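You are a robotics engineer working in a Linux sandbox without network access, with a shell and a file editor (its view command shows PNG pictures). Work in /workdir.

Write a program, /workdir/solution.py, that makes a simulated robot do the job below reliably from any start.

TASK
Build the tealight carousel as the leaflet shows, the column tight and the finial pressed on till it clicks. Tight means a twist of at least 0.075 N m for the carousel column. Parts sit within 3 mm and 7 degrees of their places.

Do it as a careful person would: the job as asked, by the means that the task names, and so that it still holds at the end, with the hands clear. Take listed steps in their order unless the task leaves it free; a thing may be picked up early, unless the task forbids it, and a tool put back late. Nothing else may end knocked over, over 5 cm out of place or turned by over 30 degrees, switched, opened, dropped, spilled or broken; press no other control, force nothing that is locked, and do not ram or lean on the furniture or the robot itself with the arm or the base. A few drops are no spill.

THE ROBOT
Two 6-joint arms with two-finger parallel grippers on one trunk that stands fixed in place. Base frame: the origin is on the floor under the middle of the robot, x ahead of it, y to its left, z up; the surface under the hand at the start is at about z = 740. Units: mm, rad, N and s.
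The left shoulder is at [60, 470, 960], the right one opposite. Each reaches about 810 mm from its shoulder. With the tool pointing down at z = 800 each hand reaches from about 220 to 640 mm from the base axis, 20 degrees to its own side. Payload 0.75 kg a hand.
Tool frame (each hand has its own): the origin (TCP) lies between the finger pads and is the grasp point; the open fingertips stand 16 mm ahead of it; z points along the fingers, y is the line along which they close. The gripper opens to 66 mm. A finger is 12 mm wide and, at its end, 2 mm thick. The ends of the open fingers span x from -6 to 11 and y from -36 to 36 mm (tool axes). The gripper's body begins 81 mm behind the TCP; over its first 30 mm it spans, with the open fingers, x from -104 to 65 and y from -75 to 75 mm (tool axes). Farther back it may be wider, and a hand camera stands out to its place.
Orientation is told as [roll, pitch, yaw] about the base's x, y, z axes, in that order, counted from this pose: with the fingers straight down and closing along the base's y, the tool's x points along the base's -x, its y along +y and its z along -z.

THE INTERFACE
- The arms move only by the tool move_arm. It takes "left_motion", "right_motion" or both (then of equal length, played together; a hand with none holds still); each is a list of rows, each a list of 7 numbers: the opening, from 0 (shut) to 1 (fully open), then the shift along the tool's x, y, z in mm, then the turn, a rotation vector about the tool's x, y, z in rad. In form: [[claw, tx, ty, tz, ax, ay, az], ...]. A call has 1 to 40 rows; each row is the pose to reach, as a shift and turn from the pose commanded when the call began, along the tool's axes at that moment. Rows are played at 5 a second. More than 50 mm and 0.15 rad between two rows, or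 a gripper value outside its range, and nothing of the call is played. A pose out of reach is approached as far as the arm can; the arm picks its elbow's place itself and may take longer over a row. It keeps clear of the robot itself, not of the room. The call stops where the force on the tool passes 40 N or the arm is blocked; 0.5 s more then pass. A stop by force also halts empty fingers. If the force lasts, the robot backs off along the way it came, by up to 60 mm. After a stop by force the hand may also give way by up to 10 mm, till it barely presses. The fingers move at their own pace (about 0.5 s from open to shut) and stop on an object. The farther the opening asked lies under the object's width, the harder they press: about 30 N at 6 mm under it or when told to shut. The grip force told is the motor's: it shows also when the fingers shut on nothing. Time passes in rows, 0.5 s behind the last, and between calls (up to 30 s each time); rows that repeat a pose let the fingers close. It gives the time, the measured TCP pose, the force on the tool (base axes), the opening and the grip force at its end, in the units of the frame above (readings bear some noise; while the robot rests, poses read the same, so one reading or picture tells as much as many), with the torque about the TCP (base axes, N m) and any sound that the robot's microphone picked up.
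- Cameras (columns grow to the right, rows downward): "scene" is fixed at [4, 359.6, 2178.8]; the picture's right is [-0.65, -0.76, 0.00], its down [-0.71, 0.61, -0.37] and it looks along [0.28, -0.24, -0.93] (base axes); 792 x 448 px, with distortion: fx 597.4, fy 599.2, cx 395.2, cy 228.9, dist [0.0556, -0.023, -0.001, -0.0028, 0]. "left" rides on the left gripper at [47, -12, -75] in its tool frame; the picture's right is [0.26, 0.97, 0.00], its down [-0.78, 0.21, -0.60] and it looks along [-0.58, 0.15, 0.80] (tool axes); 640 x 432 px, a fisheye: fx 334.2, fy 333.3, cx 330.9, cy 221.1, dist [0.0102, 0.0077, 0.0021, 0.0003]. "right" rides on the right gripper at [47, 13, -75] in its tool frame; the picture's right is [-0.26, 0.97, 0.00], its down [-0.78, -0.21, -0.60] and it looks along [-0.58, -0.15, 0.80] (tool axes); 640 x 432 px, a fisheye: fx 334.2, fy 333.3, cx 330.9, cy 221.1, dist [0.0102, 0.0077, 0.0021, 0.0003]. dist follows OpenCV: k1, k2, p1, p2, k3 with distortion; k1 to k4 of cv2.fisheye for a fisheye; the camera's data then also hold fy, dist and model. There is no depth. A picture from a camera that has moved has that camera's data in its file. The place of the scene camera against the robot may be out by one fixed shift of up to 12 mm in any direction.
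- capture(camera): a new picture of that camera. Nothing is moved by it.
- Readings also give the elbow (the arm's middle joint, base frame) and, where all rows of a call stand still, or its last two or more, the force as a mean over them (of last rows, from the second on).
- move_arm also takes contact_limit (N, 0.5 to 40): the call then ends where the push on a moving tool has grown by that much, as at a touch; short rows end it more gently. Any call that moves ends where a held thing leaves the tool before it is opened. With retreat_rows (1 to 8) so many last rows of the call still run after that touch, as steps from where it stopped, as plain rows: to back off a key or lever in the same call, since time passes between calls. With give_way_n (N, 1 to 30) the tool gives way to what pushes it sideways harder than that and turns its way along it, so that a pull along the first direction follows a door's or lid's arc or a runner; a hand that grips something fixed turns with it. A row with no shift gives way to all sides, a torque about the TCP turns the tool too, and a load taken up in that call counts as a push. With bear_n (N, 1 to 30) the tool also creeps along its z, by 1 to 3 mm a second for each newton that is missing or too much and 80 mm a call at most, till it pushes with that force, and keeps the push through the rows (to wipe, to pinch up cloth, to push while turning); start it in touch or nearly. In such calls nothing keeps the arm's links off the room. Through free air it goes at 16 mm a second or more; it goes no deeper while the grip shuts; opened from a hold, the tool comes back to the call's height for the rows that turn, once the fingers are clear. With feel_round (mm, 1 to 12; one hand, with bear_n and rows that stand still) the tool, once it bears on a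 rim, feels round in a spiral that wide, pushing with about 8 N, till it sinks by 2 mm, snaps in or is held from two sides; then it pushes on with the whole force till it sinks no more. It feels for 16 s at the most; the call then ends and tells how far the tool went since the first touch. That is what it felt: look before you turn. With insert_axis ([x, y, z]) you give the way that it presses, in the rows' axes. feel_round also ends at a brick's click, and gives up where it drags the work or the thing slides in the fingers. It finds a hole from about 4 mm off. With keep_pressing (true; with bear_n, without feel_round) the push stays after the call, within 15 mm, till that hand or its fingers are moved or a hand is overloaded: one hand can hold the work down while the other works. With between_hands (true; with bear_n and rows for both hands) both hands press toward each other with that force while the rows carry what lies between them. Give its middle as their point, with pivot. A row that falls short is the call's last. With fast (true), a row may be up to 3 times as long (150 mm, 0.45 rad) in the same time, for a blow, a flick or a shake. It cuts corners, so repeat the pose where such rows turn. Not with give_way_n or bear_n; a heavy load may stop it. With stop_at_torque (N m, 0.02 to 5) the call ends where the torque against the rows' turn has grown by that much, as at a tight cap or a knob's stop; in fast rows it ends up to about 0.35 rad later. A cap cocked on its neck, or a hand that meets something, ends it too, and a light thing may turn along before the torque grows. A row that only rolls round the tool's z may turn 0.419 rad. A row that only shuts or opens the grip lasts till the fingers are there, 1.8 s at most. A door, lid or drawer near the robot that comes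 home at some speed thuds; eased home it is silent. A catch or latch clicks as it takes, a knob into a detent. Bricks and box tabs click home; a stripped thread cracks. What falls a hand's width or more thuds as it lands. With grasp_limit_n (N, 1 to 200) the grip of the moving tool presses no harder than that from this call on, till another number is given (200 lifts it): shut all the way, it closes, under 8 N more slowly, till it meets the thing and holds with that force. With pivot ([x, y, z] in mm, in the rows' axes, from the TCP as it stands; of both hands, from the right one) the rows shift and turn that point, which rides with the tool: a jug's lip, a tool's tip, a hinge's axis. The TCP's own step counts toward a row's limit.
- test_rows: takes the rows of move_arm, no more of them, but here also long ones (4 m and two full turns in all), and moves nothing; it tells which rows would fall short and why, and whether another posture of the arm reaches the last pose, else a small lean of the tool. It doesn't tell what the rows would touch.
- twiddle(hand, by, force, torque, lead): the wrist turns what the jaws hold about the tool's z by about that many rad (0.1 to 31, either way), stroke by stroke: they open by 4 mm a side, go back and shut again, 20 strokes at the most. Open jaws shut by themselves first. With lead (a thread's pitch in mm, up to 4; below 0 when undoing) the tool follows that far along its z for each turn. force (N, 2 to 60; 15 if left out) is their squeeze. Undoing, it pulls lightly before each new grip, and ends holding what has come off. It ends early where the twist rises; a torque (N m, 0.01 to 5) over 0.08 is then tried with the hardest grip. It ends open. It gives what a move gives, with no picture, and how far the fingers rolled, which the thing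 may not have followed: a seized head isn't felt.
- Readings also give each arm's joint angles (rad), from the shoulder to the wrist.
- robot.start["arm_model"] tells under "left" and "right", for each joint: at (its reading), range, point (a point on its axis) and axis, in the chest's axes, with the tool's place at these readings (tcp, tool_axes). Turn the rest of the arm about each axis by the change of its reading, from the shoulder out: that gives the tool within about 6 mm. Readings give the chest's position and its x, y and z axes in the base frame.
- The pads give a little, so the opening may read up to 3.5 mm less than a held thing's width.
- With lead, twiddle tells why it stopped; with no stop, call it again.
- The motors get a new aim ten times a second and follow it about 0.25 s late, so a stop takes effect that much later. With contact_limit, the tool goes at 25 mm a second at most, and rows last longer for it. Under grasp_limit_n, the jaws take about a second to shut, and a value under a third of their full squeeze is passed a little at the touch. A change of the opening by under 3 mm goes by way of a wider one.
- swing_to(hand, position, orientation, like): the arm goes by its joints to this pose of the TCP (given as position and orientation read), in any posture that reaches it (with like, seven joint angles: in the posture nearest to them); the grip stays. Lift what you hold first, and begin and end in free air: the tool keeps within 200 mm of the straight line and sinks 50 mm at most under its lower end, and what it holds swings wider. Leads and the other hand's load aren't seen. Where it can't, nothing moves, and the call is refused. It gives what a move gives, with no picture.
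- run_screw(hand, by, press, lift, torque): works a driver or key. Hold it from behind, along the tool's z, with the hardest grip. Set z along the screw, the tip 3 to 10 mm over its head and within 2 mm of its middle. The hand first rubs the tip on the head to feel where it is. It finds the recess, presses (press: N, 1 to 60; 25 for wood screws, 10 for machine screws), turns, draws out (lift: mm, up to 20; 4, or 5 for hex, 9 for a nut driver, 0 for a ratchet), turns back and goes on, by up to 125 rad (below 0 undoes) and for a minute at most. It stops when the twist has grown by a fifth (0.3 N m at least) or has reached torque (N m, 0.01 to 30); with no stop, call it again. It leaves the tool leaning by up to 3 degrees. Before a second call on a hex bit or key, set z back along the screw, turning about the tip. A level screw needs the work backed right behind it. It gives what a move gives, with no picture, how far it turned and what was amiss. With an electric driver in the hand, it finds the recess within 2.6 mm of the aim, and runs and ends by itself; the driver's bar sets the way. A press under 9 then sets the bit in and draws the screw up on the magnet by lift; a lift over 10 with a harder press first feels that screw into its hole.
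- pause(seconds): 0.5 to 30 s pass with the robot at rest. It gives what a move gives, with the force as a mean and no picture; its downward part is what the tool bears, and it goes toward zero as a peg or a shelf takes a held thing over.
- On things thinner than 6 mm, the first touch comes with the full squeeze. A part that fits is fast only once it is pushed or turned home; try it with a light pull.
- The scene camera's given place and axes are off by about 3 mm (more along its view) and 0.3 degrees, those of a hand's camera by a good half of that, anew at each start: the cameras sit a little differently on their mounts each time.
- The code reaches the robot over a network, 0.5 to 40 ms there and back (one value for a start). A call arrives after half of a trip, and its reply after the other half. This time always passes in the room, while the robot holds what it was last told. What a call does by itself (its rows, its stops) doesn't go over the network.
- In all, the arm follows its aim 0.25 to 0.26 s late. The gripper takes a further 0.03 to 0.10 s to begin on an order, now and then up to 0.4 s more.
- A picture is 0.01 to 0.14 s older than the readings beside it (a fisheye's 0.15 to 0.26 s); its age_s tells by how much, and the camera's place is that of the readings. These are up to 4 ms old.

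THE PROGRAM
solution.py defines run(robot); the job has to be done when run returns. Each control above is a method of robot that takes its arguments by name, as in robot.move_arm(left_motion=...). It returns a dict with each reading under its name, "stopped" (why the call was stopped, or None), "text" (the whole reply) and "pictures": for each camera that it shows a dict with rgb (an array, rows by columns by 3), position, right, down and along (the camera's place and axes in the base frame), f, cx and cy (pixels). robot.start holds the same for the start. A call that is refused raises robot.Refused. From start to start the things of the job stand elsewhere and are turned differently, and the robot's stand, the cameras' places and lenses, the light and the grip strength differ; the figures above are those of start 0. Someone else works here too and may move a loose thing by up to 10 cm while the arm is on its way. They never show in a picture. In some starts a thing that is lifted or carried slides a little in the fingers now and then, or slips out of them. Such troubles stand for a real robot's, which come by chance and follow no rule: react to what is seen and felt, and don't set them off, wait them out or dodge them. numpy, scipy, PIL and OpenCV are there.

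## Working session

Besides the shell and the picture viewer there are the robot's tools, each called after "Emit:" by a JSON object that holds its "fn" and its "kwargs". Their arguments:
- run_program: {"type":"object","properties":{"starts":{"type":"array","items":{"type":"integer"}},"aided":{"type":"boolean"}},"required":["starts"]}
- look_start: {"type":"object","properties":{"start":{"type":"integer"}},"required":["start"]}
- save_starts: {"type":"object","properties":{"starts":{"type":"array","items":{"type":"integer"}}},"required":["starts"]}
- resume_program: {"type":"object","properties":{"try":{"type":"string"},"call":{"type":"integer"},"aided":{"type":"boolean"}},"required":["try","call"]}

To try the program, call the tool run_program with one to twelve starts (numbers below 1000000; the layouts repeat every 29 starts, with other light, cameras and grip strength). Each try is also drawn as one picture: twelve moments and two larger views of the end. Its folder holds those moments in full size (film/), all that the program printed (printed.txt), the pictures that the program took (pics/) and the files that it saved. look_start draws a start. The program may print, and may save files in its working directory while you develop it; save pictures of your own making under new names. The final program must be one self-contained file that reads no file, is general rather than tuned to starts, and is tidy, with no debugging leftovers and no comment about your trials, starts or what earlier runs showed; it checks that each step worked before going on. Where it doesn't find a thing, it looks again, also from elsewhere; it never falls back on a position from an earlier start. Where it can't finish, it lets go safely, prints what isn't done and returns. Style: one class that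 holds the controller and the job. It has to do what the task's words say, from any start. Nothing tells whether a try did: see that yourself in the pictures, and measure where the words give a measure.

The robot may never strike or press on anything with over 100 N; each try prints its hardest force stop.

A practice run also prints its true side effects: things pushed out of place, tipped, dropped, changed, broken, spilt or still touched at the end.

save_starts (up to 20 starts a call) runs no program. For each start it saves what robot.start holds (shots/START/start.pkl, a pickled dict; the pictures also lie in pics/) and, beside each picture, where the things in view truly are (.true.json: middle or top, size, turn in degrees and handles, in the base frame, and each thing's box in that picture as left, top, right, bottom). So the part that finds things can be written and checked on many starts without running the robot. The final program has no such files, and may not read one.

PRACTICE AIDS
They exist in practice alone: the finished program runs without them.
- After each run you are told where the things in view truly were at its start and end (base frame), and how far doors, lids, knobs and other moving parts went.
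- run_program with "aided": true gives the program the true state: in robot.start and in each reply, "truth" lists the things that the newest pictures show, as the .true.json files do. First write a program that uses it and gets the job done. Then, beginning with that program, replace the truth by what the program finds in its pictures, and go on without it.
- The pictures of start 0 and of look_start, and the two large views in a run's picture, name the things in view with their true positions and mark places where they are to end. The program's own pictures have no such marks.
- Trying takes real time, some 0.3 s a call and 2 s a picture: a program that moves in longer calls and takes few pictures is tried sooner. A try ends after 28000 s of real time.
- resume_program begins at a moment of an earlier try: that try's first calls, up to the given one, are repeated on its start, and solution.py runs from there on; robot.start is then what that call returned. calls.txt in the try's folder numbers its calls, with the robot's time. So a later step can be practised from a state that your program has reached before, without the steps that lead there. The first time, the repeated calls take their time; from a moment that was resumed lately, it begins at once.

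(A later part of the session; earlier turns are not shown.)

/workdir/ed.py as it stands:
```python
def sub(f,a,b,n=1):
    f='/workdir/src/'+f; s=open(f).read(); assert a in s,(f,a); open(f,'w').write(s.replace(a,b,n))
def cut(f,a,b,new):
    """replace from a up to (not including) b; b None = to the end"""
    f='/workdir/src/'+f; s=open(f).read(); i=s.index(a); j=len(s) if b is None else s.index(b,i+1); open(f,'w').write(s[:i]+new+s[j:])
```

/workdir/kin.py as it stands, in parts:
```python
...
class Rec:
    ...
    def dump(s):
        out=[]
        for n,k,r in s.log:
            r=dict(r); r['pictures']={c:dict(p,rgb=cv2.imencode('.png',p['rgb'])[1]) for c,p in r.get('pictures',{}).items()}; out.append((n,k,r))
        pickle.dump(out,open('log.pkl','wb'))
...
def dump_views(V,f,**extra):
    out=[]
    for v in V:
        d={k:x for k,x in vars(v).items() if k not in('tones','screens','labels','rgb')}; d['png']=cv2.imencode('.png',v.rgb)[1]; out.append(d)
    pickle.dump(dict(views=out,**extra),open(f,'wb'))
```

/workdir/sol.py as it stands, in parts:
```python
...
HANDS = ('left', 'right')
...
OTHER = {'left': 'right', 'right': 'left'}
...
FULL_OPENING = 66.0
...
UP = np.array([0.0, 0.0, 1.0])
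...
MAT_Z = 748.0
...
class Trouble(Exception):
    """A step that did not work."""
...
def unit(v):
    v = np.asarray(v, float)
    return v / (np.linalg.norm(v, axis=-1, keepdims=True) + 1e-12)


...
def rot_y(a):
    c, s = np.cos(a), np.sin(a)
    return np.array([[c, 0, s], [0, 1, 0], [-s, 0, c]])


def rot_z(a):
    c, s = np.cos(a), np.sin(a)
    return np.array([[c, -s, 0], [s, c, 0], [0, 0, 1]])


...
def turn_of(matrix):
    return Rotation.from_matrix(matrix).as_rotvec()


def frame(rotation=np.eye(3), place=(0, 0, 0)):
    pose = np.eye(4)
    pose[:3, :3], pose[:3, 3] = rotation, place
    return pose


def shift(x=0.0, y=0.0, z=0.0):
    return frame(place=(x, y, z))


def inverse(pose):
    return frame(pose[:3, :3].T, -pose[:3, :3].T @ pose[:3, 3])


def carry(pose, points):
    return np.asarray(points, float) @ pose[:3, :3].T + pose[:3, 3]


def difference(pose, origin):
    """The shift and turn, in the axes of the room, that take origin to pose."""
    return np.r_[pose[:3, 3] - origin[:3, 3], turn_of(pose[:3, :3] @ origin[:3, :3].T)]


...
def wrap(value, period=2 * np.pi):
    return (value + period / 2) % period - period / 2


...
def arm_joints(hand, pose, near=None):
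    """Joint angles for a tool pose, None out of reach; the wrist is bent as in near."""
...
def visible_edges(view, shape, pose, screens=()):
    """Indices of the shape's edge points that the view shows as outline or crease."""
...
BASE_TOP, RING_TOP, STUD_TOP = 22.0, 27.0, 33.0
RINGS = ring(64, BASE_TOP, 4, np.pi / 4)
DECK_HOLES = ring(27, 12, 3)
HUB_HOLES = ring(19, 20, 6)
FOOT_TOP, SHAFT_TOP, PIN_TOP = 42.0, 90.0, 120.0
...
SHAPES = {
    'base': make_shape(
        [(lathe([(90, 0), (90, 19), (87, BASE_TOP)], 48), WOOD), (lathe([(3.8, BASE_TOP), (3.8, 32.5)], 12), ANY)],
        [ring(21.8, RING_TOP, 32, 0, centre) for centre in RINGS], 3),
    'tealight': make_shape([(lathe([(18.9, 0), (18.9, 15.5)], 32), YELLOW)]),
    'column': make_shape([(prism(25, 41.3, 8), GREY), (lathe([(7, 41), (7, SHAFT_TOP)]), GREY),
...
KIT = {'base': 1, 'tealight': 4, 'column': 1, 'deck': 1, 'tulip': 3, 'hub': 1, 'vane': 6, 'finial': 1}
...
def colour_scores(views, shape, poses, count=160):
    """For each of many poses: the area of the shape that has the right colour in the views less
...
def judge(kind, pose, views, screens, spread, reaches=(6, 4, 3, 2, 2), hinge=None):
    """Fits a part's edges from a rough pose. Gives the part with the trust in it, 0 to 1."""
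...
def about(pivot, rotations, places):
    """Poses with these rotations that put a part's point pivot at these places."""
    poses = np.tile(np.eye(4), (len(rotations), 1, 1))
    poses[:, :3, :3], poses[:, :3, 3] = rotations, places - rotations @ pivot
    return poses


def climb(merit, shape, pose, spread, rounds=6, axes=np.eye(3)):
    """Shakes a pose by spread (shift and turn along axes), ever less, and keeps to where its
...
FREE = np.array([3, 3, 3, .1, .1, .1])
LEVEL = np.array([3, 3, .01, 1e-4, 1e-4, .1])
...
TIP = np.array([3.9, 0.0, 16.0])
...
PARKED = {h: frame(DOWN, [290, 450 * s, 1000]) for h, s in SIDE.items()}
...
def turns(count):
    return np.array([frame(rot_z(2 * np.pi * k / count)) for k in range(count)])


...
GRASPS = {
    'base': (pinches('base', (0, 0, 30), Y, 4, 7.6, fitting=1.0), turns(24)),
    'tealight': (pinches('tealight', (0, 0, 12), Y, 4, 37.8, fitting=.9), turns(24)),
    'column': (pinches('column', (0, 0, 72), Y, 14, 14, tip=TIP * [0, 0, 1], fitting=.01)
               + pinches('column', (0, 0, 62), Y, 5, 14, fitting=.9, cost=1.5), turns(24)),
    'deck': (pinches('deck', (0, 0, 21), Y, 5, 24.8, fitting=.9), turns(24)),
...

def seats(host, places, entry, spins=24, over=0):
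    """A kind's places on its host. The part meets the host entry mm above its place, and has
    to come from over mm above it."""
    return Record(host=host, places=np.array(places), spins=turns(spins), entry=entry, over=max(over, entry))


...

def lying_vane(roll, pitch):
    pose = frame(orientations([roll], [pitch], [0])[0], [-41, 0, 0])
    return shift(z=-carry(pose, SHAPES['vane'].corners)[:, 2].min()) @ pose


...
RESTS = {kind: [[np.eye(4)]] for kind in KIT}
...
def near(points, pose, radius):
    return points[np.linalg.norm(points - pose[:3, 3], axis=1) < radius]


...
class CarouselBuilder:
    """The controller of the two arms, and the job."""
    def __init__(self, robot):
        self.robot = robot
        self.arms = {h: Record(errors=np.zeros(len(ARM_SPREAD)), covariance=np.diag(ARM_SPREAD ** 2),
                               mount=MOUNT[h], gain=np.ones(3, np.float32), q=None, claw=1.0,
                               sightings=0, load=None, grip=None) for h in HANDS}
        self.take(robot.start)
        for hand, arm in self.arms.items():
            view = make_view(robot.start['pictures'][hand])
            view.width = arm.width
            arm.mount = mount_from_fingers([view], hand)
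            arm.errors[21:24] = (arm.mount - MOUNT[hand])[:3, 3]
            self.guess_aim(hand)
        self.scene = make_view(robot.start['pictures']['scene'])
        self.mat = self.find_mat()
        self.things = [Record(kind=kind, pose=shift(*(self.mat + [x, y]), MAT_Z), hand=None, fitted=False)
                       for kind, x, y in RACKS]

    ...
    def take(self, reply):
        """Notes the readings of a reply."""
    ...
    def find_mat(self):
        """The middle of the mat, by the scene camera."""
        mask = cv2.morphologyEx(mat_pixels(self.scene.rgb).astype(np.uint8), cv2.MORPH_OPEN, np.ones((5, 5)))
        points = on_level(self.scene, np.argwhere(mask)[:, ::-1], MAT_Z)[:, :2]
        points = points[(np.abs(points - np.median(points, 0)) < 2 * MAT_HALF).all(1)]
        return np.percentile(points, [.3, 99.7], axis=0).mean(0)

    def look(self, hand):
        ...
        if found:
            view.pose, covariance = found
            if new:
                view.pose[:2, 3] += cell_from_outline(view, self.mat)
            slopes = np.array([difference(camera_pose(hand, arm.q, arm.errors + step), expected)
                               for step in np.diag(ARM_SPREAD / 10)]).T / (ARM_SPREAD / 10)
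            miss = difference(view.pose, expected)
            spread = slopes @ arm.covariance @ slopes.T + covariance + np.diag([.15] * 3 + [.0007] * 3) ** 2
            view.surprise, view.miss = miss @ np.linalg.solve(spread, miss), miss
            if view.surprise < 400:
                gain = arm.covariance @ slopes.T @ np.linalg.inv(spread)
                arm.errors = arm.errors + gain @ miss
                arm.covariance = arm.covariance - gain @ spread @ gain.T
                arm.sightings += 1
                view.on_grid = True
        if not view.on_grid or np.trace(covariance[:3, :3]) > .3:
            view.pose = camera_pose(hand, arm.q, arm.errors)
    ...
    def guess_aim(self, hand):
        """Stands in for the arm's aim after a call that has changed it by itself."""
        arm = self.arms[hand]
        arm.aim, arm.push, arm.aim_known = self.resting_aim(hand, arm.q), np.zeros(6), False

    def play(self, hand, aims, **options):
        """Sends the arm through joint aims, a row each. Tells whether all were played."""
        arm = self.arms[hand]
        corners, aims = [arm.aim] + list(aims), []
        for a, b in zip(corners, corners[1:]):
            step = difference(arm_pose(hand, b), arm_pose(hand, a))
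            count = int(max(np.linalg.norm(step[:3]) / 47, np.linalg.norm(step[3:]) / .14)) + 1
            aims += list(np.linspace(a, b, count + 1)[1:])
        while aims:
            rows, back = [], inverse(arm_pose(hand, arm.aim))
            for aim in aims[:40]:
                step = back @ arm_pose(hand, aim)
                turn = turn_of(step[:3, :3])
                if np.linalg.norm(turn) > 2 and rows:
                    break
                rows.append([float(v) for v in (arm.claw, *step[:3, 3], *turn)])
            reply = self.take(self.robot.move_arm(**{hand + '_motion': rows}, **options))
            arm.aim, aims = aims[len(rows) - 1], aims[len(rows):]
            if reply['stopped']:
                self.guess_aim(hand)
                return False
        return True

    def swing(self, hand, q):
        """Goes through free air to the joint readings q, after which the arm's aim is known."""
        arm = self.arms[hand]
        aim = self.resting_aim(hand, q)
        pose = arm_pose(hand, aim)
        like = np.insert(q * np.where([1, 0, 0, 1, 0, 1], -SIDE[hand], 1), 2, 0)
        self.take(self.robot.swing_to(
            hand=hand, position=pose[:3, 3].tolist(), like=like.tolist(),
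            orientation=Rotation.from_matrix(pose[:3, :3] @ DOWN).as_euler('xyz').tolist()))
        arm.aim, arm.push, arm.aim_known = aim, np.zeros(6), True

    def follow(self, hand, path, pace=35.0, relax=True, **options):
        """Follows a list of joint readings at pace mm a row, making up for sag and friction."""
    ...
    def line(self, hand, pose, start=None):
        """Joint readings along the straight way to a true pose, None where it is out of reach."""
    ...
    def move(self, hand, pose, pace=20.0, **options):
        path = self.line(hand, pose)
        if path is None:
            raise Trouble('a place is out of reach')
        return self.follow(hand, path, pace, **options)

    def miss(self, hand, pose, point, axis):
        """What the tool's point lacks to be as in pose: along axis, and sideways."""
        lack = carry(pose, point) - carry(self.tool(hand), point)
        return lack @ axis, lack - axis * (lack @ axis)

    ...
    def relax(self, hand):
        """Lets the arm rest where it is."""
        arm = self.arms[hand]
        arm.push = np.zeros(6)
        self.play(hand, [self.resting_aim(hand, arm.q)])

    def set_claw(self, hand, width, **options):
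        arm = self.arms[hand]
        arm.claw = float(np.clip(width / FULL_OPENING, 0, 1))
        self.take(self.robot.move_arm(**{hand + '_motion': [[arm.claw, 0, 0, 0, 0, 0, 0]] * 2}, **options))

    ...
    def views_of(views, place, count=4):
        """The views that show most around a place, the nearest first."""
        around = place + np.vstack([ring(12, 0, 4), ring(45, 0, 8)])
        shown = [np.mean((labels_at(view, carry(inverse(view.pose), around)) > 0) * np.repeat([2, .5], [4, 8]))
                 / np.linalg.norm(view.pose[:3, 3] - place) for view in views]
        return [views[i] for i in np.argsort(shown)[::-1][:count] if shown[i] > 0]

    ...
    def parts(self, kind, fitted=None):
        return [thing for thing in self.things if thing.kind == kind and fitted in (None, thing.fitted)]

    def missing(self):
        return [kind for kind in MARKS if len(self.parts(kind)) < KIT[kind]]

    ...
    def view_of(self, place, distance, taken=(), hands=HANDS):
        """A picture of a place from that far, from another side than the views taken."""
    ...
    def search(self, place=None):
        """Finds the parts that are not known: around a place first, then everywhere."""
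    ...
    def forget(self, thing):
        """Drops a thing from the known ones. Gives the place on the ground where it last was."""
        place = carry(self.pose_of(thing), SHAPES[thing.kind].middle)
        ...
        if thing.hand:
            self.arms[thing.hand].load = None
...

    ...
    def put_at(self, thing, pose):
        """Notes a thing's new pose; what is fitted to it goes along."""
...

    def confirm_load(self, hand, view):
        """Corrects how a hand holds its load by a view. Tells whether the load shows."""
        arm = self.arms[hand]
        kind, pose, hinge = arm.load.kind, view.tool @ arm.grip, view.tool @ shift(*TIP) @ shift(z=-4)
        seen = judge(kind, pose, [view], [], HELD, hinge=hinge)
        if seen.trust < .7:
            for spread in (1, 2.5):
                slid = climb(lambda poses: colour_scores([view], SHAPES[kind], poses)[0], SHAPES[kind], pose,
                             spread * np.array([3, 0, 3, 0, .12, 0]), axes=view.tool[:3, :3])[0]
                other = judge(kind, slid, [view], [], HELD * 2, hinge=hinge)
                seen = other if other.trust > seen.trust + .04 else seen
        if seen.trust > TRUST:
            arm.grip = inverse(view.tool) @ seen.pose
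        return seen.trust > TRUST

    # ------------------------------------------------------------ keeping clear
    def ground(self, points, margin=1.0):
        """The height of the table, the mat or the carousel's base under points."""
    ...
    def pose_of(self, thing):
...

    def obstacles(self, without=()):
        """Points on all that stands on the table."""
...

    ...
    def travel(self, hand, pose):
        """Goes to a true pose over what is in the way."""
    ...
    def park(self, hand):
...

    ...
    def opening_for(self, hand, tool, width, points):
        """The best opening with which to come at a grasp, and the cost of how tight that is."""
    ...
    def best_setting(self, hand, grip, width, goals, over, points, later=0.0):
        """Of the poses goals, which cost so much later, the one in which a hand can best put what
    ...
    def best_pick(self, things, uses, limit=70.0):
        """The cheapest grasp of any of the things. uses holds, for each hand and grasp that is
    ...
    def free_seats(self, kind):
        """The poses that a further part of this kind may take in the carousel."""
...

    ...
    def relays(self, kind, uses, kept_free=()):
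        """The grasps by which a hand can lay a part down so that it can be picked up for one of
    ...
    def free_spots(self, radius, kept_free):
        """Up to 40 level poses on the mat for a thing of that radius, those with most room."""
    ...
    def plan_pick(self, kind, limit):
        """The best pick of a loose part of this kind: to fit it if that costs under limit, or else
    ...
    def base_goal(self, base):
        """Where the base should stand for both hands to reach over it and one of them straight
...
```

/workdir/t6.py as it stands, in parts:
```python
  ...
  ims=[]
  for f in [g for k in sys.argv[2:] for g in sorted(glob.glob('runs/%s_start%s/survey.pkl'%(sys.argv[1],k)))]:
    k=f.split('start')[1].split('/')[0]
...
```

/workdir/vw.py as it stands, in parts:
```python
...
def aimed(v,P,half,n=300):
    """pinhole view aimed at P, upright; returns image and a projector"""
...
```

```bash
cd /workdir && cat > src/e_hand.py <<'E'

    # ----------------------------------------------------------------- handling
    def lose(self, thing, why):
        """Looks for a thing that is not where it was believed to be, and ends the step."""
        if thing.kind == 'base' and thing.fitted:
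            self.find_carousel()
        else:
            self.search(self.forget(thing))
        raise Trouble(why)

    def close_in(self, pick):
        """Brings the open fingers round a thing, after a look at whether it is still there."""
        hand, thing, arm = pick.hand, pick.thing, self.arms[pick.hand]
        self.park(OTHER[hand])
        arm.claw = pick.opening / FULL_OPENING
        planned = thing.pose @ pick.held_at
        self.travel(hand, planned @ shift(z=-pick.grasp.approach))
        if not self.confirm(thing, self.look(hand)):
            self.lose(thing, f'the {thing.kind} is no longer there')
        pose = thing.pose @ pick.held_at
        if np.linalg.norm(difference(pose, planned) * [1, 1, 1, 40, 40, 40]) > 8:
            raise Trouble(f'the {thing.kind} has moved')
        for back, within in ((pick.grasp.approach - 28, 1.2), (0, .8)):
            if back > 0:
                self.move(hand, pose @ shift(z=-back - 5), 12, relax=False)
            self.settle(hand, pose @ shift(z=-back), TIP, pose[:3, 2], within, 4)
        if np.linalg.norm(carry(pose, TIP) - carry(self.tool(hand), TIP)) > 3:
            self.back_off(hand, pick.grasp.approach)
            raise Trouble(f'the fingers do not get round the {thing.kind}')

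    def grab(self, pick):
        """Takes hold of a thing."""
        hand, thing, arm = pick.hand, pick.thing, self.arms[pick.hand]
        self.close_in(pick)
        self.set_claw(hand, 0)
        if not self.holds(hand, pick.grasp):
            self.set_claw(hand, pick.opening)
            self.back_off(hand, pick.grasp.approach)
            self.lose(thing, f'the fingers missed the {thing.kind}')
        seen = inverse(self.tool(hand)) @ thing.pose @ pick.held_at
        pinched = carry(seen, TIP - 4 * UP) * [1, 0, 1]
        arm.grip = about(TIP - 4 * UP, rot_y(turn_of(seen[:3, :3])[1])[None], pinched)[0] @ inverse(pick.held_at)
        arm.load, arm.grasp, thing.hand = thing, pick.grasp, hand

    def holds(self, hand, grasp):
        """Whether the shut fingers stand as far apart as a grasp needs."""
        return min(grasp.width - 4, 3 if grasp.cost else 99) < self.arms[hand].width < grasp.width + 2.5

    def lift(self, hand):
        """Lifts what a hand has taken and looks how it lies in the fingers."""
        self.move(hand, shift(z=28) @ self.tool(hand), 10)
        self.check_load(hand)

    def check_load(self, hand):
        """A picture that shows a hand's load in its fingers."""
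        arm = self.arms[hand]
        if self.holds(hand, arm.grasp):
            view = self.look(hand)
            if self.confirm_load(hand, view):
                return view
            raise Trouble(f'the {arm.load.kind} has shifted in the fingers')
        raise Trouble(f'the {arm.load.kind} has slipped')

    def back_off(self, hand, distance):
        """Draws a hand back along its fingers, as far as it reaches."""
        for share in (1, .6, .3):
            path = self.line(hand, self.tool(hand) @ shift(z=-distance * share))
            if path:
                self.follow(hand, path, 10)
                return

    def release(self, hand):
        """Opens the fingers as far as there is room and draws them away."""
        arm = self.arms[hand]
        thing = arm.load
        self.relax(hand)
        thing.pose = self.pose_of(thing)
        opening = self.opening_for(hand, self.tool(hand), arm.grasp.width,
                                   near(self.obstacles(), thing.pose, 250))[1]
        arm.load = thing.hand = None
        self.set_claw(hand, min(opening, arm.grasp.width + 14))
        self.back_off(hand, arm.grasp.approach)

    def lay_down(self, hand, goals, later=0.0):
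        """Lays a hand's load down at the best of the poses goals, and looks how it lies."""
        arm = self.arms[hand]
        thing = arm.load
        goal = self.best_setting(hand, arm.grip, arm.width, goals, 10, self.obstacles(), later)[1]
        if goal is None:
            raise Trouble(f'there is no place for the {thing.kind}')
        pose = goal @ inverse(arm.grip)
        self.travel(hand, shift(z=25) @ pose)
        self.move(hand, shift(z=-1) @ pose, 5, relax=False)
        self.release(hand)
        self.search(self.forget(thing))

    def press_down(self, hand, pose, point, entry, force):
        """Lowers a hand's load, guiding its point, into an opening that begins entry mm over
        where the tool has this pose, till the arm leans on it with about force N."""
        held_back = 0.0
        for _ in range(24):
            left, sideways = self.miss(hand, pose, point, -UP)
            if left < entry - 2.5:
                pose = shift(*-sideways) @ pose
            step = 2.5 if left > entry - 3 or held_back else np.clip(left, 2, 8)
            if not self.creep(hand, pose, point, -UP, step):
                break
            sunk = left - self.miss(hand, pose, point, -UP)[0]
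            held_back = held_back + step - sunk if sunk < .6 * step else 0
            if held_back > force or left - sunk < -2.5:
                break
        return self.miss(hand, pose, point, -UP)[0]

    def confirm_host(self, kind, view):
        """Corrects the poses of the carousel and of the part that takes one of this kind."""
        base, host = self.parts('base')[0], self.parts(SEATS[kind].host)[0]
        if not self.confirm(base, view, LEVEL):
            self.lose(base, 'the carousel has been moved')
        if host is not base:
            self.confirm(host, view, ON_AXIS, (5, 3, 2, 2))

    def fit(self, hand):
        """Puts a hand's load in its place in the carousel and keeps holding it there."""
        arm = self.arms[hand]
        kind, seat = arm.load.kind, SEATS[arm.load.kind]
        host = self.parts(seat.host)[0]
        cost, goal = self.best_setting(hand, arm.grip, arm.width, self.free_seats(kind), seat.over, self.obstacles())
        if cost > 45:
            raise Trouble(f'the {kind} cannot be fitted as it is held')
        place = inverse(host.pose) @ goal

        def tool(height):
            return shift(z=height) @ host.pose @ place @ inverse(arm.grip)

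        def come_to(height, within, tries):
            self.settle(hand, tool(height), carry(arm.grip, seat.point), -UP, within, tries)

        self.travel(hand, tool(seat.over + 18))
        self.confirm_host(kind, self.check_load(hand))
        if seat.over > seat.entry:
            self.move(hand, tool(seat.over + 8), 6, relax=False)
            come_to(seat.over + 3, 1.2, 4)
        for attempt in range(3):
            self.move(hand, tool(seat.entry + 8), 6, relax=False)
            come_to(seat.entry + 3.5, .7, 4)
            self.confirm_host(kind, self.check_load(hand))
            come_to(seat.entry + 1.5, .4, 5)
            left = self.press_down(hand, tool(0), carry(arm.grip, seat.point), seat.entry, seat.force + 2 * attempt)
            if left < seat.slack:
                return host.pose @ place
            self.move(hand, shift(z=seat.entry + 10 - left) @ self.tool(hand), 6)
        raise Trouble(f'the {kind} does not go in')
E
cat > src/f_job.py <<'E'

    # ------------------------------------------------------------------ the job
    def build(self):
        for hand in HANDS:
            self.swing(hand, arm_joints(hand, PARKED[hand]))
        self.search()
        self.persist(self.place_base)
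        self.go_on()

    def go_on(self):
        for kind in SEATS:
            while len(self.parts(kind, True)) < KIT[kind]:
                self.persist(self.add, kind)
            if kind == 'column' and not self.tight:
                self.persist(self.tighten)
        for hand in HANDS:
            self.park(hand)

    def persist(self, step, *arguments):
        """Does a step, anew after each trouble, till it tells that it is done."""
        for attempt in range(10):
            try:
                if step(*arguments, attempt):
                    return
            except Trouble as trouble:
                print(f'Trying again: {trouble}.')
                self.recover()
        raise Trouble('no try worked')

    def recover(self):
        """Empties the hands after a trouble, and finds what has been lost."""
        for hand, arm in self.arms.items():
            if arm.load and self.holds(hand, arm.grasp):
                kind = arm.load.kind
                spots = self.free_spots(SHAPES[kind].radius, ())
                self.lay_down(hand, (spots[:, None] @ turns(12) @ RESTS[kind][0][0]).reshape(-1, 4, 4))
            elif arm.load:
                self.search(self.forget(arm.load))

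    def place_base(self, attempt):
        """Slides the base by its stud to where the hands can work on it."""
        if not self.parts('base'):
            self.search()
            return False
        base = self.parts('base')[0]
        goal, in_the_way = self.base_goal(base)
        way = goal - base.pose[:2, 3]
        if np.linalg.norm(way) < 9:
            base.fitted = True
            return True
        for thing in in_the_way:
            kept_free = [(goal - way * share, 105) for share in (0, .5, 1)]
            uses = {hand: [Record(grasp=grasp, cost=0.0) for grasp in GRASPS[thing.kind][0] if grasp.fits]
                    for hand in HANDS}
            pick = self.best_pick([thing], self.relays(thing.kind, uses, kept_free))
            self.grab(pick)
            self.lift(pick.hand)
            self.lay_down(pick.hand, pick.use.goals, pick.use.later)
        moved, points = shift(*way) @ base.pose @ turns(24), self.obstacles([base])
        pick = self.best_pick([base], {hand: [Record(grasp=grasp, cost=self.best_setting(
            hand, inverse(grasp.pose), grasp.width, moved, 0, points)[0]) for grasp in GRASPS['base'][0] if grasp.fits]
            for hand in HANDS})
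        self.grab(pick)
        self.move(pick.hand, shift(*(way + 4 * unit(way))) @ self.tool(pick.hand), 6)
        self.release(pick.hand)
        base.pose = frame(rot_z(np.arctan2(base.pose[1, 0], base.pose[0, 0])), [*base.pose[:2, 3], MAT_Z])
        if not self.confirm(base, self.look(pick.hand), LEVEL * 2, (20, 14, 8, 5, 3, 2)):
            self.lose(base, 'the base has not come along')
        base.fitted = np.linalg.norm(goal - base.pose[:2, 3]) < 12
        return base.fitted

    def add(self, kind, attempt):
        """Fits one more part of a kind, or else lays one down so that it can be fitted."""
        if kind in self.missing() and not self.parts(kind, False):
            self.search()
        pick = self.plan_pick(kind, 16 + 8 * attempt)
        hand, thing = pick.hand, pick.thing
        self.grab(pick)
        self.lift(hand)
        if pick.use.goals is not None:
            self.lay_down(hand, pick.use.goals, pick.use.later)
            return False
        seat = self.fit(hand)
        self.release(hand)
        thing.pose = seat
        self.check_seat(thing, self.look(hand))
        return True

    def check_seat(self, thing, view):
        seat = thing.pose
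        if not self.confirm(thing, view, SEATED):
            self.lose(thing, f'the {thing.kind} is not in its place')
        thing.pose, thing.fitted = frame(rot_z(np.arctan2(thing.pose[1, 0], thing.pose[0, 0])), seat[:3, 3]), True

    def tighten(self, attempt):
        """Screws the column on from straight above."""
        column, base = self.parts('column')[0], self.parts('base')[0]
        straight = Record(grasp=next(grasp for grasp in GRASPS['column'][0] if grasp.fits), cost=0.0)
        pick = self.best_pick([column], {hand: [straight] for hand in HANDS})
        hand = pick.hand
        self.close_in(pick)
        self.take(self.robot.twiddle(hand=hand, by=25, force=15, torque=.12, lead=1.25))
        self.guess_aim(hand)
        self.arms[hand].claw = self.arms[hand].width / FULL_OPENING
        self.back_off(hand, pick.grasp.approach)
        self.confirm(base, self.look(hand), LEVEL)
        self.tight = True
        return True

    def find_carousel(self):
        """Finds the base again, with all that is fitted to it."""
        base, views = self.parts('base')[0], []
        built = [thing for thing in self.things if thing.fitted]
        self.things = [thing for thing in self.things if not thing.fitted]
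        try:
            for _ in range(4):
                views += self.view_of(base.pose[:3, 3], 330, views)
                found = len(views) > 1 and self.find('base', views, base.pose[:3, 3], 130)
                if found:
                    break
            else:
                raise Trouble('the carousel is not found')
        finally:
            self.things += built
        turned = turn_of(found.pose[:3, :3] @ base.pose[:3, :3].T)[2]
        self.put_at(base, frame(rot_z(wrap(turned, np.pi / 2)) @ base.pose[:3, :3], [*found.pose[:2, 3], MAT_Z]))


def run(robot):
    CarouselBuilder(robot).build()
E
python3 - <<'E'
from ed import *
cut('b4_reach.py','def seats(','def lying_vane','''def seats(host, places, entry, point, slack, force=3, spins=24, over=0):
    """A kind's places on its host. The part comes from over mm above its place, and its point
    meets the host entry mm above it. It is pressed with force, and is in when it lacks slack."""
    return Record(host=host, places=np.array(places), spins=turns(spins), entry=entry, over=max(over, entry),
                  point=(0, 0, point), slack=slack, force=force)


SEATS = {
    'tealight': seats('base', [shift(*centre) for centre in RINGS], 5, 0, 2.5),
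    'column': seats('base', [shift(z=BASE_TOP)], 11, 0, 8),
    'deck': seats('column', [shift(z=FOOT_TOP)], SHAFT_TOP - FOOT_TOP, 0, 6, over=PIN_TOP - FOOT_TOP),
    'tulip': seats('deck', [shift(*(centre - 9 * UP)) for centre in DECK_HOLES], 9, 0, 4),
    'hub': seats('column', [shift(z=SHAFT_TOP)], PIN_TOP - SHAFT_TOP, 0, 5),
    'vane': seats('hub', turns(6) @ shift(*HUB_HOLES[0]), 14, -14, 4, spins=1),
    'finial': seats('column', [shift(z=SHAFT_TOP + 20)], 10, 0, 1.2, force=20),
}


''')
sub('b3x_colour.py','HELD =','ON_AXIS = np.array([.6, .6, .1, 1e-4, 1e-4, .1])\nSEATED = np.array([1.5, 1.5, 2, .06, .06, .1])\nHELD =')
sub('c_ctrl.py',"load=None, grip=None)","load=None, grasp=None, grip=None)")
sub('c_ctrl.py',"        self.mat = self.find_mat()\n","        self.mat, self.tight = self.find_mat(), False\n")
sub('cf_find.py',"""                seen = other if other.trust > seen.trust + .04 else seen
""","""                seen = other if other.trust > seen.trust + .04 else seen
        if seen.trust < .6 and kind == 'vane':
            rolled = climb(lambda poses: colour_scores([view], SHAPES[kind], poses)[0], SHAPES[kind], pose,
                           [3, 3, 3, .3, .08, .08], axes=pose[:3, :3])[0]
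            other = judge(kind, rolled, [view], [], FREE, hinge=hinge)
            seen = other if other.trust > seen.trust + .04 else seen
""")
E
cat > exp.py <<'E'
import sys; sys.path.insert(0,'.')
import importlib.util,shutil,os,pickle,time,traceback
shutil.copy('/workdir/sol.py','sol.py')
import sol
from sol import *
sys.path.append('/workdir')
from kin import dump_views
import vw
np.set_printoptions(precision=1,suppress=True,linewidth=170)
D=np.array([1,1,1,57.3,57.3,57.3])
class Count:
    def __init__(s,robot,n=0): s.r=robot; s.n=n; s.start=robot.start; s.Refused=robot.Refused; s.log=None
    def __getattr__(s,name):
        def f(**k):
            s.n+=1; r=getattr(s.r,name)(**k)
            x={a:b for a,b in r.items() if b and not isinstance(b,list) and not a.startswith(('left','right','time','text','chest','pictures','truth'))}
            if name not in('move_arm','capture','swing_to') or k.get('bear_n'): x['text']=' | '.join(l for l in r['text'].split('\n') if not l.startswith(('left_','right_','chest','time')))
            if x: print('   !!',s.n,name,x,file=s.log,flush=True)
            return r
        return f
class Exp(CarouselBuilder):
    n=0; nm=0
    def __init__(s,robot):
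        s.open(robot,0); super().__init__(s.robot)
    def open(s,robot,n): s.log=open('log.txt','w'); s.robot=Count(robot,n); s.robot.log=s.log; s.kept=[]
    def say(s,*a): print('%d/%.0fs'%(s.robot.n,s.reply['time_s']),*a,file=s.log,flush=True)
    def shot(s,v,tag,*pairs,P=None,half=45):
        im,pr=vw.aimed(v,carry(v.tool,[8,0,22]) if P is None else P,half,360)
        for k,(sh,p) in enumerate(pairs):
            for u in pr(carry(p,sh.points[visible_edges(v,sh,p,[q for q in pairs if q[0] is not sh])])): cv2.circle(im,(int(u[0]*16),int(u[1]*16)),10,[(0,0,255),(255,0,0),(0,255,0)][k%3],-1,cv2.LINE_AA,4)
        cv2.putText(im,'%d %s'%(s.n,tag),(3,14),0,.5,(255,255,0)); cv2.imwrite('o%03d.jpg'%s.n,im[:,:,::-1]); s.n+=1; return '[o%d]'%(s.n-1)
    def mark(s,name):
        s.say('MARK m%d'%s.nm,name); s.nm+=1
        pickle.dump(dict({k:v for k,v in vars(s).items() if k not in('robot','scene','reply','log','kept')},calls0=s.robot.n),open('m%d.pkl'%(s.nm-1),'wb'))
    @classmethod
    def load(c,robot,f):
        s=c.__new__(c); d=pickle.load(open('/workdir/runs/'+f+'.pkl','rb')); s.open(robot,d['calls0']); vars(s).update(d); s.n=0; s.take(robot.start); return s
    def look(s,h):
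        v=super().look(h); s.last=None; v.call=s.robot.n
        if not v.on_grid: s.say('  (off grid)',getattr(v,'surprise',''))
        elif v.surprise>40: s.say('  (surprise %.0f)'%v.surprise,v.miss*D)
        dump_views([v],'v%04d.pkl'%s.robot.n,mat=s.mat,things=s.things,arms=s.arms); return v
    def survey(s,earlier=()):
        V=super().survey(earlier); s.say('survey',''.join('x' if v.on_grid else '.' for v in V))
        if not os.path.exists('survey.pkl'): dump_views(V,'survey.pkl',mat=s.mat,arms=None)
        return V
    def find(s,kind,views,centre=None,radius=None,fallen=False):
        r=super().find(kind,views,centre,radius,fallen)
        if centre is not None or not r or r.trust<.6:
            s.say(' find',kind,len(views),r and '%.2f %s %s'%(r.trust,r.pose[:3,3].round(),Rotation.from_matrix(r.pose[:3,:3]).as_euler('xyz',True).round()),r and s.shot(s.views_of(views,r.pose[:3,3])[0],'find',(SHAPES[kind],r.pose),P=carry(r.pose,SHAPES[kind].middle),half=max(SHAPES[kind].radius*1.2,35)))
        return r
    def spy(s,f,*a):
        seen=[]; j=sol.judge
        def g(*a,**k): seen.append(j(*a,**k)); return seen[-1]
        sol.judge=g
        try: return f(*a),seen
        finally: sol.judge=j
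    def confirm(s,t,v,*a):
        p=t.pose; ok,seen=s.spy(super().confirm,t,v,*a); r=max(seen,key=lambda r:r.trust); sh=SHAPES[t.kind]; held=s.arms[v.hand].load
        o=s.shot(v,t.kind,(sh,r.pose),*([(SHAPES[held.kind],v.tool@s.arms[v.hand].grip)] if held else []),P=None if held and t.kind!='base' else carry(r.pose,sh.middle),half=max(sh.radius*1.2,35) if not held or t.kind=='base' else 45)
        s.say('  see',t.kind,'' if ok else 'NO',difference(r.pose,p)*D,'t%.2f a%.2f s%.2f n%d'%(r.trust,r.agreement,r.share,r.count),o); return ok
    def confirm_load(s,h,v):
        a=s.arms[h]; g=a.grip; ok,seen=s.spy(super().confirm_load,h,v); r=max(seen,key=lambda r:r.trust)
        s.say('  grip','' if ok else 'NO',difference(a.grip,g)*D,'t%.2f a%.2f s%.2f n%d w%.1f'%(r.trust,r.agreement,r.share,r.count,a.width),len(seen),s.shot(v,'held',(SHAPES[a.load.kind],v.tool@a.grip if ok else r.pose),half=60 if a.load.kind in('vane','column','deck') else 40)); return ok
    def close_in(s,p):
        s.say('PICK',p.thing.kind,p.hand,'lean %.0f w%.0f cost %.1f open %.0f'%(np.degrees(p.grasp.lean),p.grasp.width,p.cost,p.opening),p.thing.pose[:3,3].round(),'roll %.0f'%np.degrees(np.arctan2(p.thing.pose[2,1],p.thing.pose[2,2])),'relay' if getattr(p.use,'goals',None) is not None else '')
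        super().close_in(p); s.say('  at',difference(s.tool(p.hand),p.thing.pose@p.held_at)*D)
    def settle(s,h,pose,point,axis,within=.5,tries=6):
        n=s.robot.n; r=super().settle(h,pose,point,axis,within,tries); al,sd=s.miss(h,pose,point,axis); s.say('   settle',r,s.robot.n-n,'%.1f %.1f'%(al,np.linalg.norm(sd)),'turn',(difference(pose,s.tool(h))*D)[3:]); return r
    def press_down(s,h,pose,point,entry,force):
        s.trace=[]; r=super().press_down(h,pose,point,entry,force); s.say('  pressed left %.1f'%r,' '.join(s.trace)); s.trace=None; return r
    def creep(s,h,pose,point,axis,ahead,**k):
        r=super().creep(h,pose,point,axis,ahead,**k)
        if getattr(s,'trace',None) is not None: al,sd=s.miss(h,pose,point,axis); s.trace.append('%.1f(%.1f;%.0fN)'%(al,np.linalg.norm(sd),s.arms[h].force[2]))
        return r
    def persist(s,step,*a): s.mark(step.__name__+' '+' '.join(a)); return super().persist(step,*a)
    def recover(s): s.say('TROUBLE',sys.exc_info()[1]); return super().recover()
    def lay_down(s,h,*a): s.say(' lay down'); return super().lay_down(h,*a)
    def guard(s,f):
        try: f()
        except Exception: traceback.print_exc(file=s.log); print(traceback.format_exc().split('\n')[-2])
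        print('end',s.robot.n,'%.0fs'%s.reply['time_s'],'cpu %.0f'%time.process_time(),{k:len(s.parts(k,True)) for k in KIT if s.parts(k,True)})
E
cat > om.py <<'E'
import sys,glob,cv2,numpy as np
d=glob.glob('/workdir/runs/'+sys.argv[1])[0]; idx=[]
for a in sys.argv[2:]: idx+=range(int(a.split('-')[0]),int(a.split('-')[-1])+1)
ims=[cv2.imread(d+'/o%03d.jpg'%i) for i in idx]; ims=[i for i in ims if i is not None]; c=min(5,len(ims))
while len(ims)%c: ims.append(0*ims[0])
cv2.imwrite('/workdir/v/a.png',np.vstack([np.hstack(ims[i:i+c]) for i in range(0,len(ims),c)]))
E
cat > solution.py <<'E'
import sys; sys.path.append('/workdir')
from exp import *
class E2(Exp):
    def add(s,kind,attempt):
        if kind=='vane' or attempt>2: raise SystemError('stop')
        return super().add(kind,attempt)
def run(robot):
    s=E2(robot); s.guard(s.build)
E
sh build.sh; python3 -c "import sol"
```

```text
(no output)
```

Emit:
{"fn": "run_program", "kwargs": {"starts": [0,6]}}

```text
start 0: the program ran to its end; ended at 982 s after 644 calls; force stops 0; side effects: none; picture: runs/016_start0/film.png
truly, at the start (base frame, mm): beeswax tealight middle [293.0, 33.0, 756.0], turned 152.0 degrees; beeswax tealight middle [282.0, 170.0, 756.0], turned 135.0 degrees; beeswax tealight middle [322.0, -122.0, 756.0], turned -161.0 degrees; beeswax tealight middle [315.0, -302.0, 756.0], turned -165.0 degrees; carousel base middle [509.0, -19.0, 764.0], turned 175.0 degrees; green deck middle [293.0, 264.0, 761.0], turned -4.0 degrees; wooden tulip middle [527.0, -213.0, 767.0], turned -109.0 degrees; wooden tulip middle [299.0, -246.0, 767.0], turned 76.0 degrees; wooden tulip middle [312.0, -192.0, 767.0], turned -148.0 degrees; vane hub middle [564.0, -160.0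, 758.0], turned -90.0 degrees; card vane middle [370.0, 420.0, 747.0], turned 138.0 degrees; card vane middle [405.0, 255.0, 769.0], turned 0.0 degrees; card vane middle [542.0, 413.0, 754.0], turned -13.0 degrees; card vane middle [456.0, -175.0, 762.0], turned -95.0 degrees; card vane middle [645.0, -360.0, 758.0], turned -86.0 degrees; card vane middle [517.0, -369.0, 752.0], turned -67.0 degrees
truly, at the end (base frame, mm): beeswax tealight middle [377.0, 40.0, 778.0], turned 151.0 degrees; beeswax tealight middle [463.0, 13.0, 778.0], turned 29.0 degrees; beeswax tealight middle [349.0, -45.0, 778.0], turned 165.0 degrees; beeswax tealight middle [435.0, -72.0, 778.0], turned -40.0 degrees; carousel base middle [406.0, -16.0, 764.0], turned 162.0 degrees; green deck middle [406.0, -16.0, 830.0], turned 111.0 degrees; wooden tulip middle [433.0, -21.0, 840.0], turned -158.0 degrees; wooden tulip middle [396.0, 9.0, 840.0], turned -99.0 degrees; wooden tulip middle [389.0, -37.0, 840.0], turned -144.0 degrees; vane hub middle [564.0, -160.0, 758.0], turned -90.0 degrees; card vane middle [370.0, 420.0, 747.0], turned 138.0 degrees; card vane middle [405.0, 255.0, 769.0], turned 0.0 degrees; card vane middle [542.0, 413.0, 754.0], turned -13.0 degrees; card vane middle [456.0, -175.0, 762.0], turned -95.0 degrees; card vane middle [645.0, -360.0, 758.0], turned -86.0 degrees; card vane middle [517.0, -369.0, 752.0], turned -67.0 degrees
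Trying again: the tealight is no longer there.
Trying again: the tulip has shifted in the fingers.
Trying again: the tulip has shifted in the fingers.
Trying again: the tulip is not in its place.
Trying again: a part is not found.
Trying again: a part is not found.
SystemError: stop
end 644 982s cpu 92 {'base': 1, 'tealight': 4, 'column': 1, 'deck': 1, 'tulip': 2}

start 6: the program ran to its end; ended at 245 s after 149 calls; force stops 0; side effects: none; picture: runs/016_start6/film.png
truly, at the start (base frame, mm): beeswax tealight middle [273.0, 58.0, 755.0], turned 66.0 degrees; beeswax tealight middle [283.0, 178.0, 756.0], turned 50.0 degrees; beeswax tealight middle [303.0, -216.0, 756.0], turned -178.0 degrees; beeswax tealight middle [322.0, -369.0, 756.0], turned -86.0 degrees; carousel base middle [484.0, -50.0, 764.0], turned -90.0 degrees; green deck middle [507.0, 259.0, 761.0], turned 14.0 degrees; wooden tulip middle [418.0, -279.0, 767.0], turned -83.0 degrees; wooden tulip middle [654.0, -416.0, 759.0], turned -119.0 degrees; wooden tulip middle [483.0, -185.0, 767.0], turned 28.0 degrees; vane hub middle [564.0, -210.0, 758.0], turned -90.0 degrees; card vane middle [615.0, 377.0, 747.0], turned 32.0 degrees; card vane middle [317.0, 321.0, 752.0], turned 102.0 degrees; card vane middle [405.0, 145.0, 769.0], turned 0.0 degrees; card vane middle [355.0, -438.0, 752.0], turned 2.0 degrees; card vane middle [508.0, -346.0, 762.0], turned -108.0 degrees; card vane middle [511.0, -489.0, 747.0], turned -49.0 degrees
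truly, at the end (base frame, mm): beeswax tealight middle [273.0, 58.0, 755.0], turned 66.0 degrees; beeswax tealight middle [330.0, 43.0, 778.0], turned 71.0 degrees; beeswax tealight middle [341.0, -46.0, 778.0], turned -157.0 degrees; beeswax tealight middle [322.0, -369.0, 756.0], turned -86.0 degrees; carousel base middle [379.0, 4.0, 764.0], turned -84.0 degrees; green deck middle [507.0, 259.0, 761.0], turned 14.0 degrees; wooden tulip middle [418.0, -279.0, 767.0], turned -83.0 degrees; wooden tulip middle [654.0, -416.0, 759.0], turned -119.0 degrees; wooden tulip middle [483.0, -185.0, 767.0], turned 28.0 degrees; vane hub middle [564.0, -210.0, 758.0], turned -90.0 degrees; card vane middle [615.0, 377.0, 747.0], turned 32.0 degrees; card vane middle [317.0, 321.0, 752.0], turned 102.0 degrees; card vane middle [404.0, 145.0, 769.0], turned 0.0 degrees; card vane middle [355.0, -438.0, 752.0], turned 2.0 degrees; card vane middle [508.0, -346.0, 762.0], turned -108.0 degrees; card vane middle [511.0, -489.0, 747.0], turned -49.0 degrees
Trying again: the base is no longer there.
Trying again: the fingers do not get round the tealight.
Trying again: the fingers do not get round the tealight.
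Trying again: the fingers do not get round the tealight.
SystemError: stop
end 149 244s cpu 25 {'base': 1, 'tealight': 2}
```

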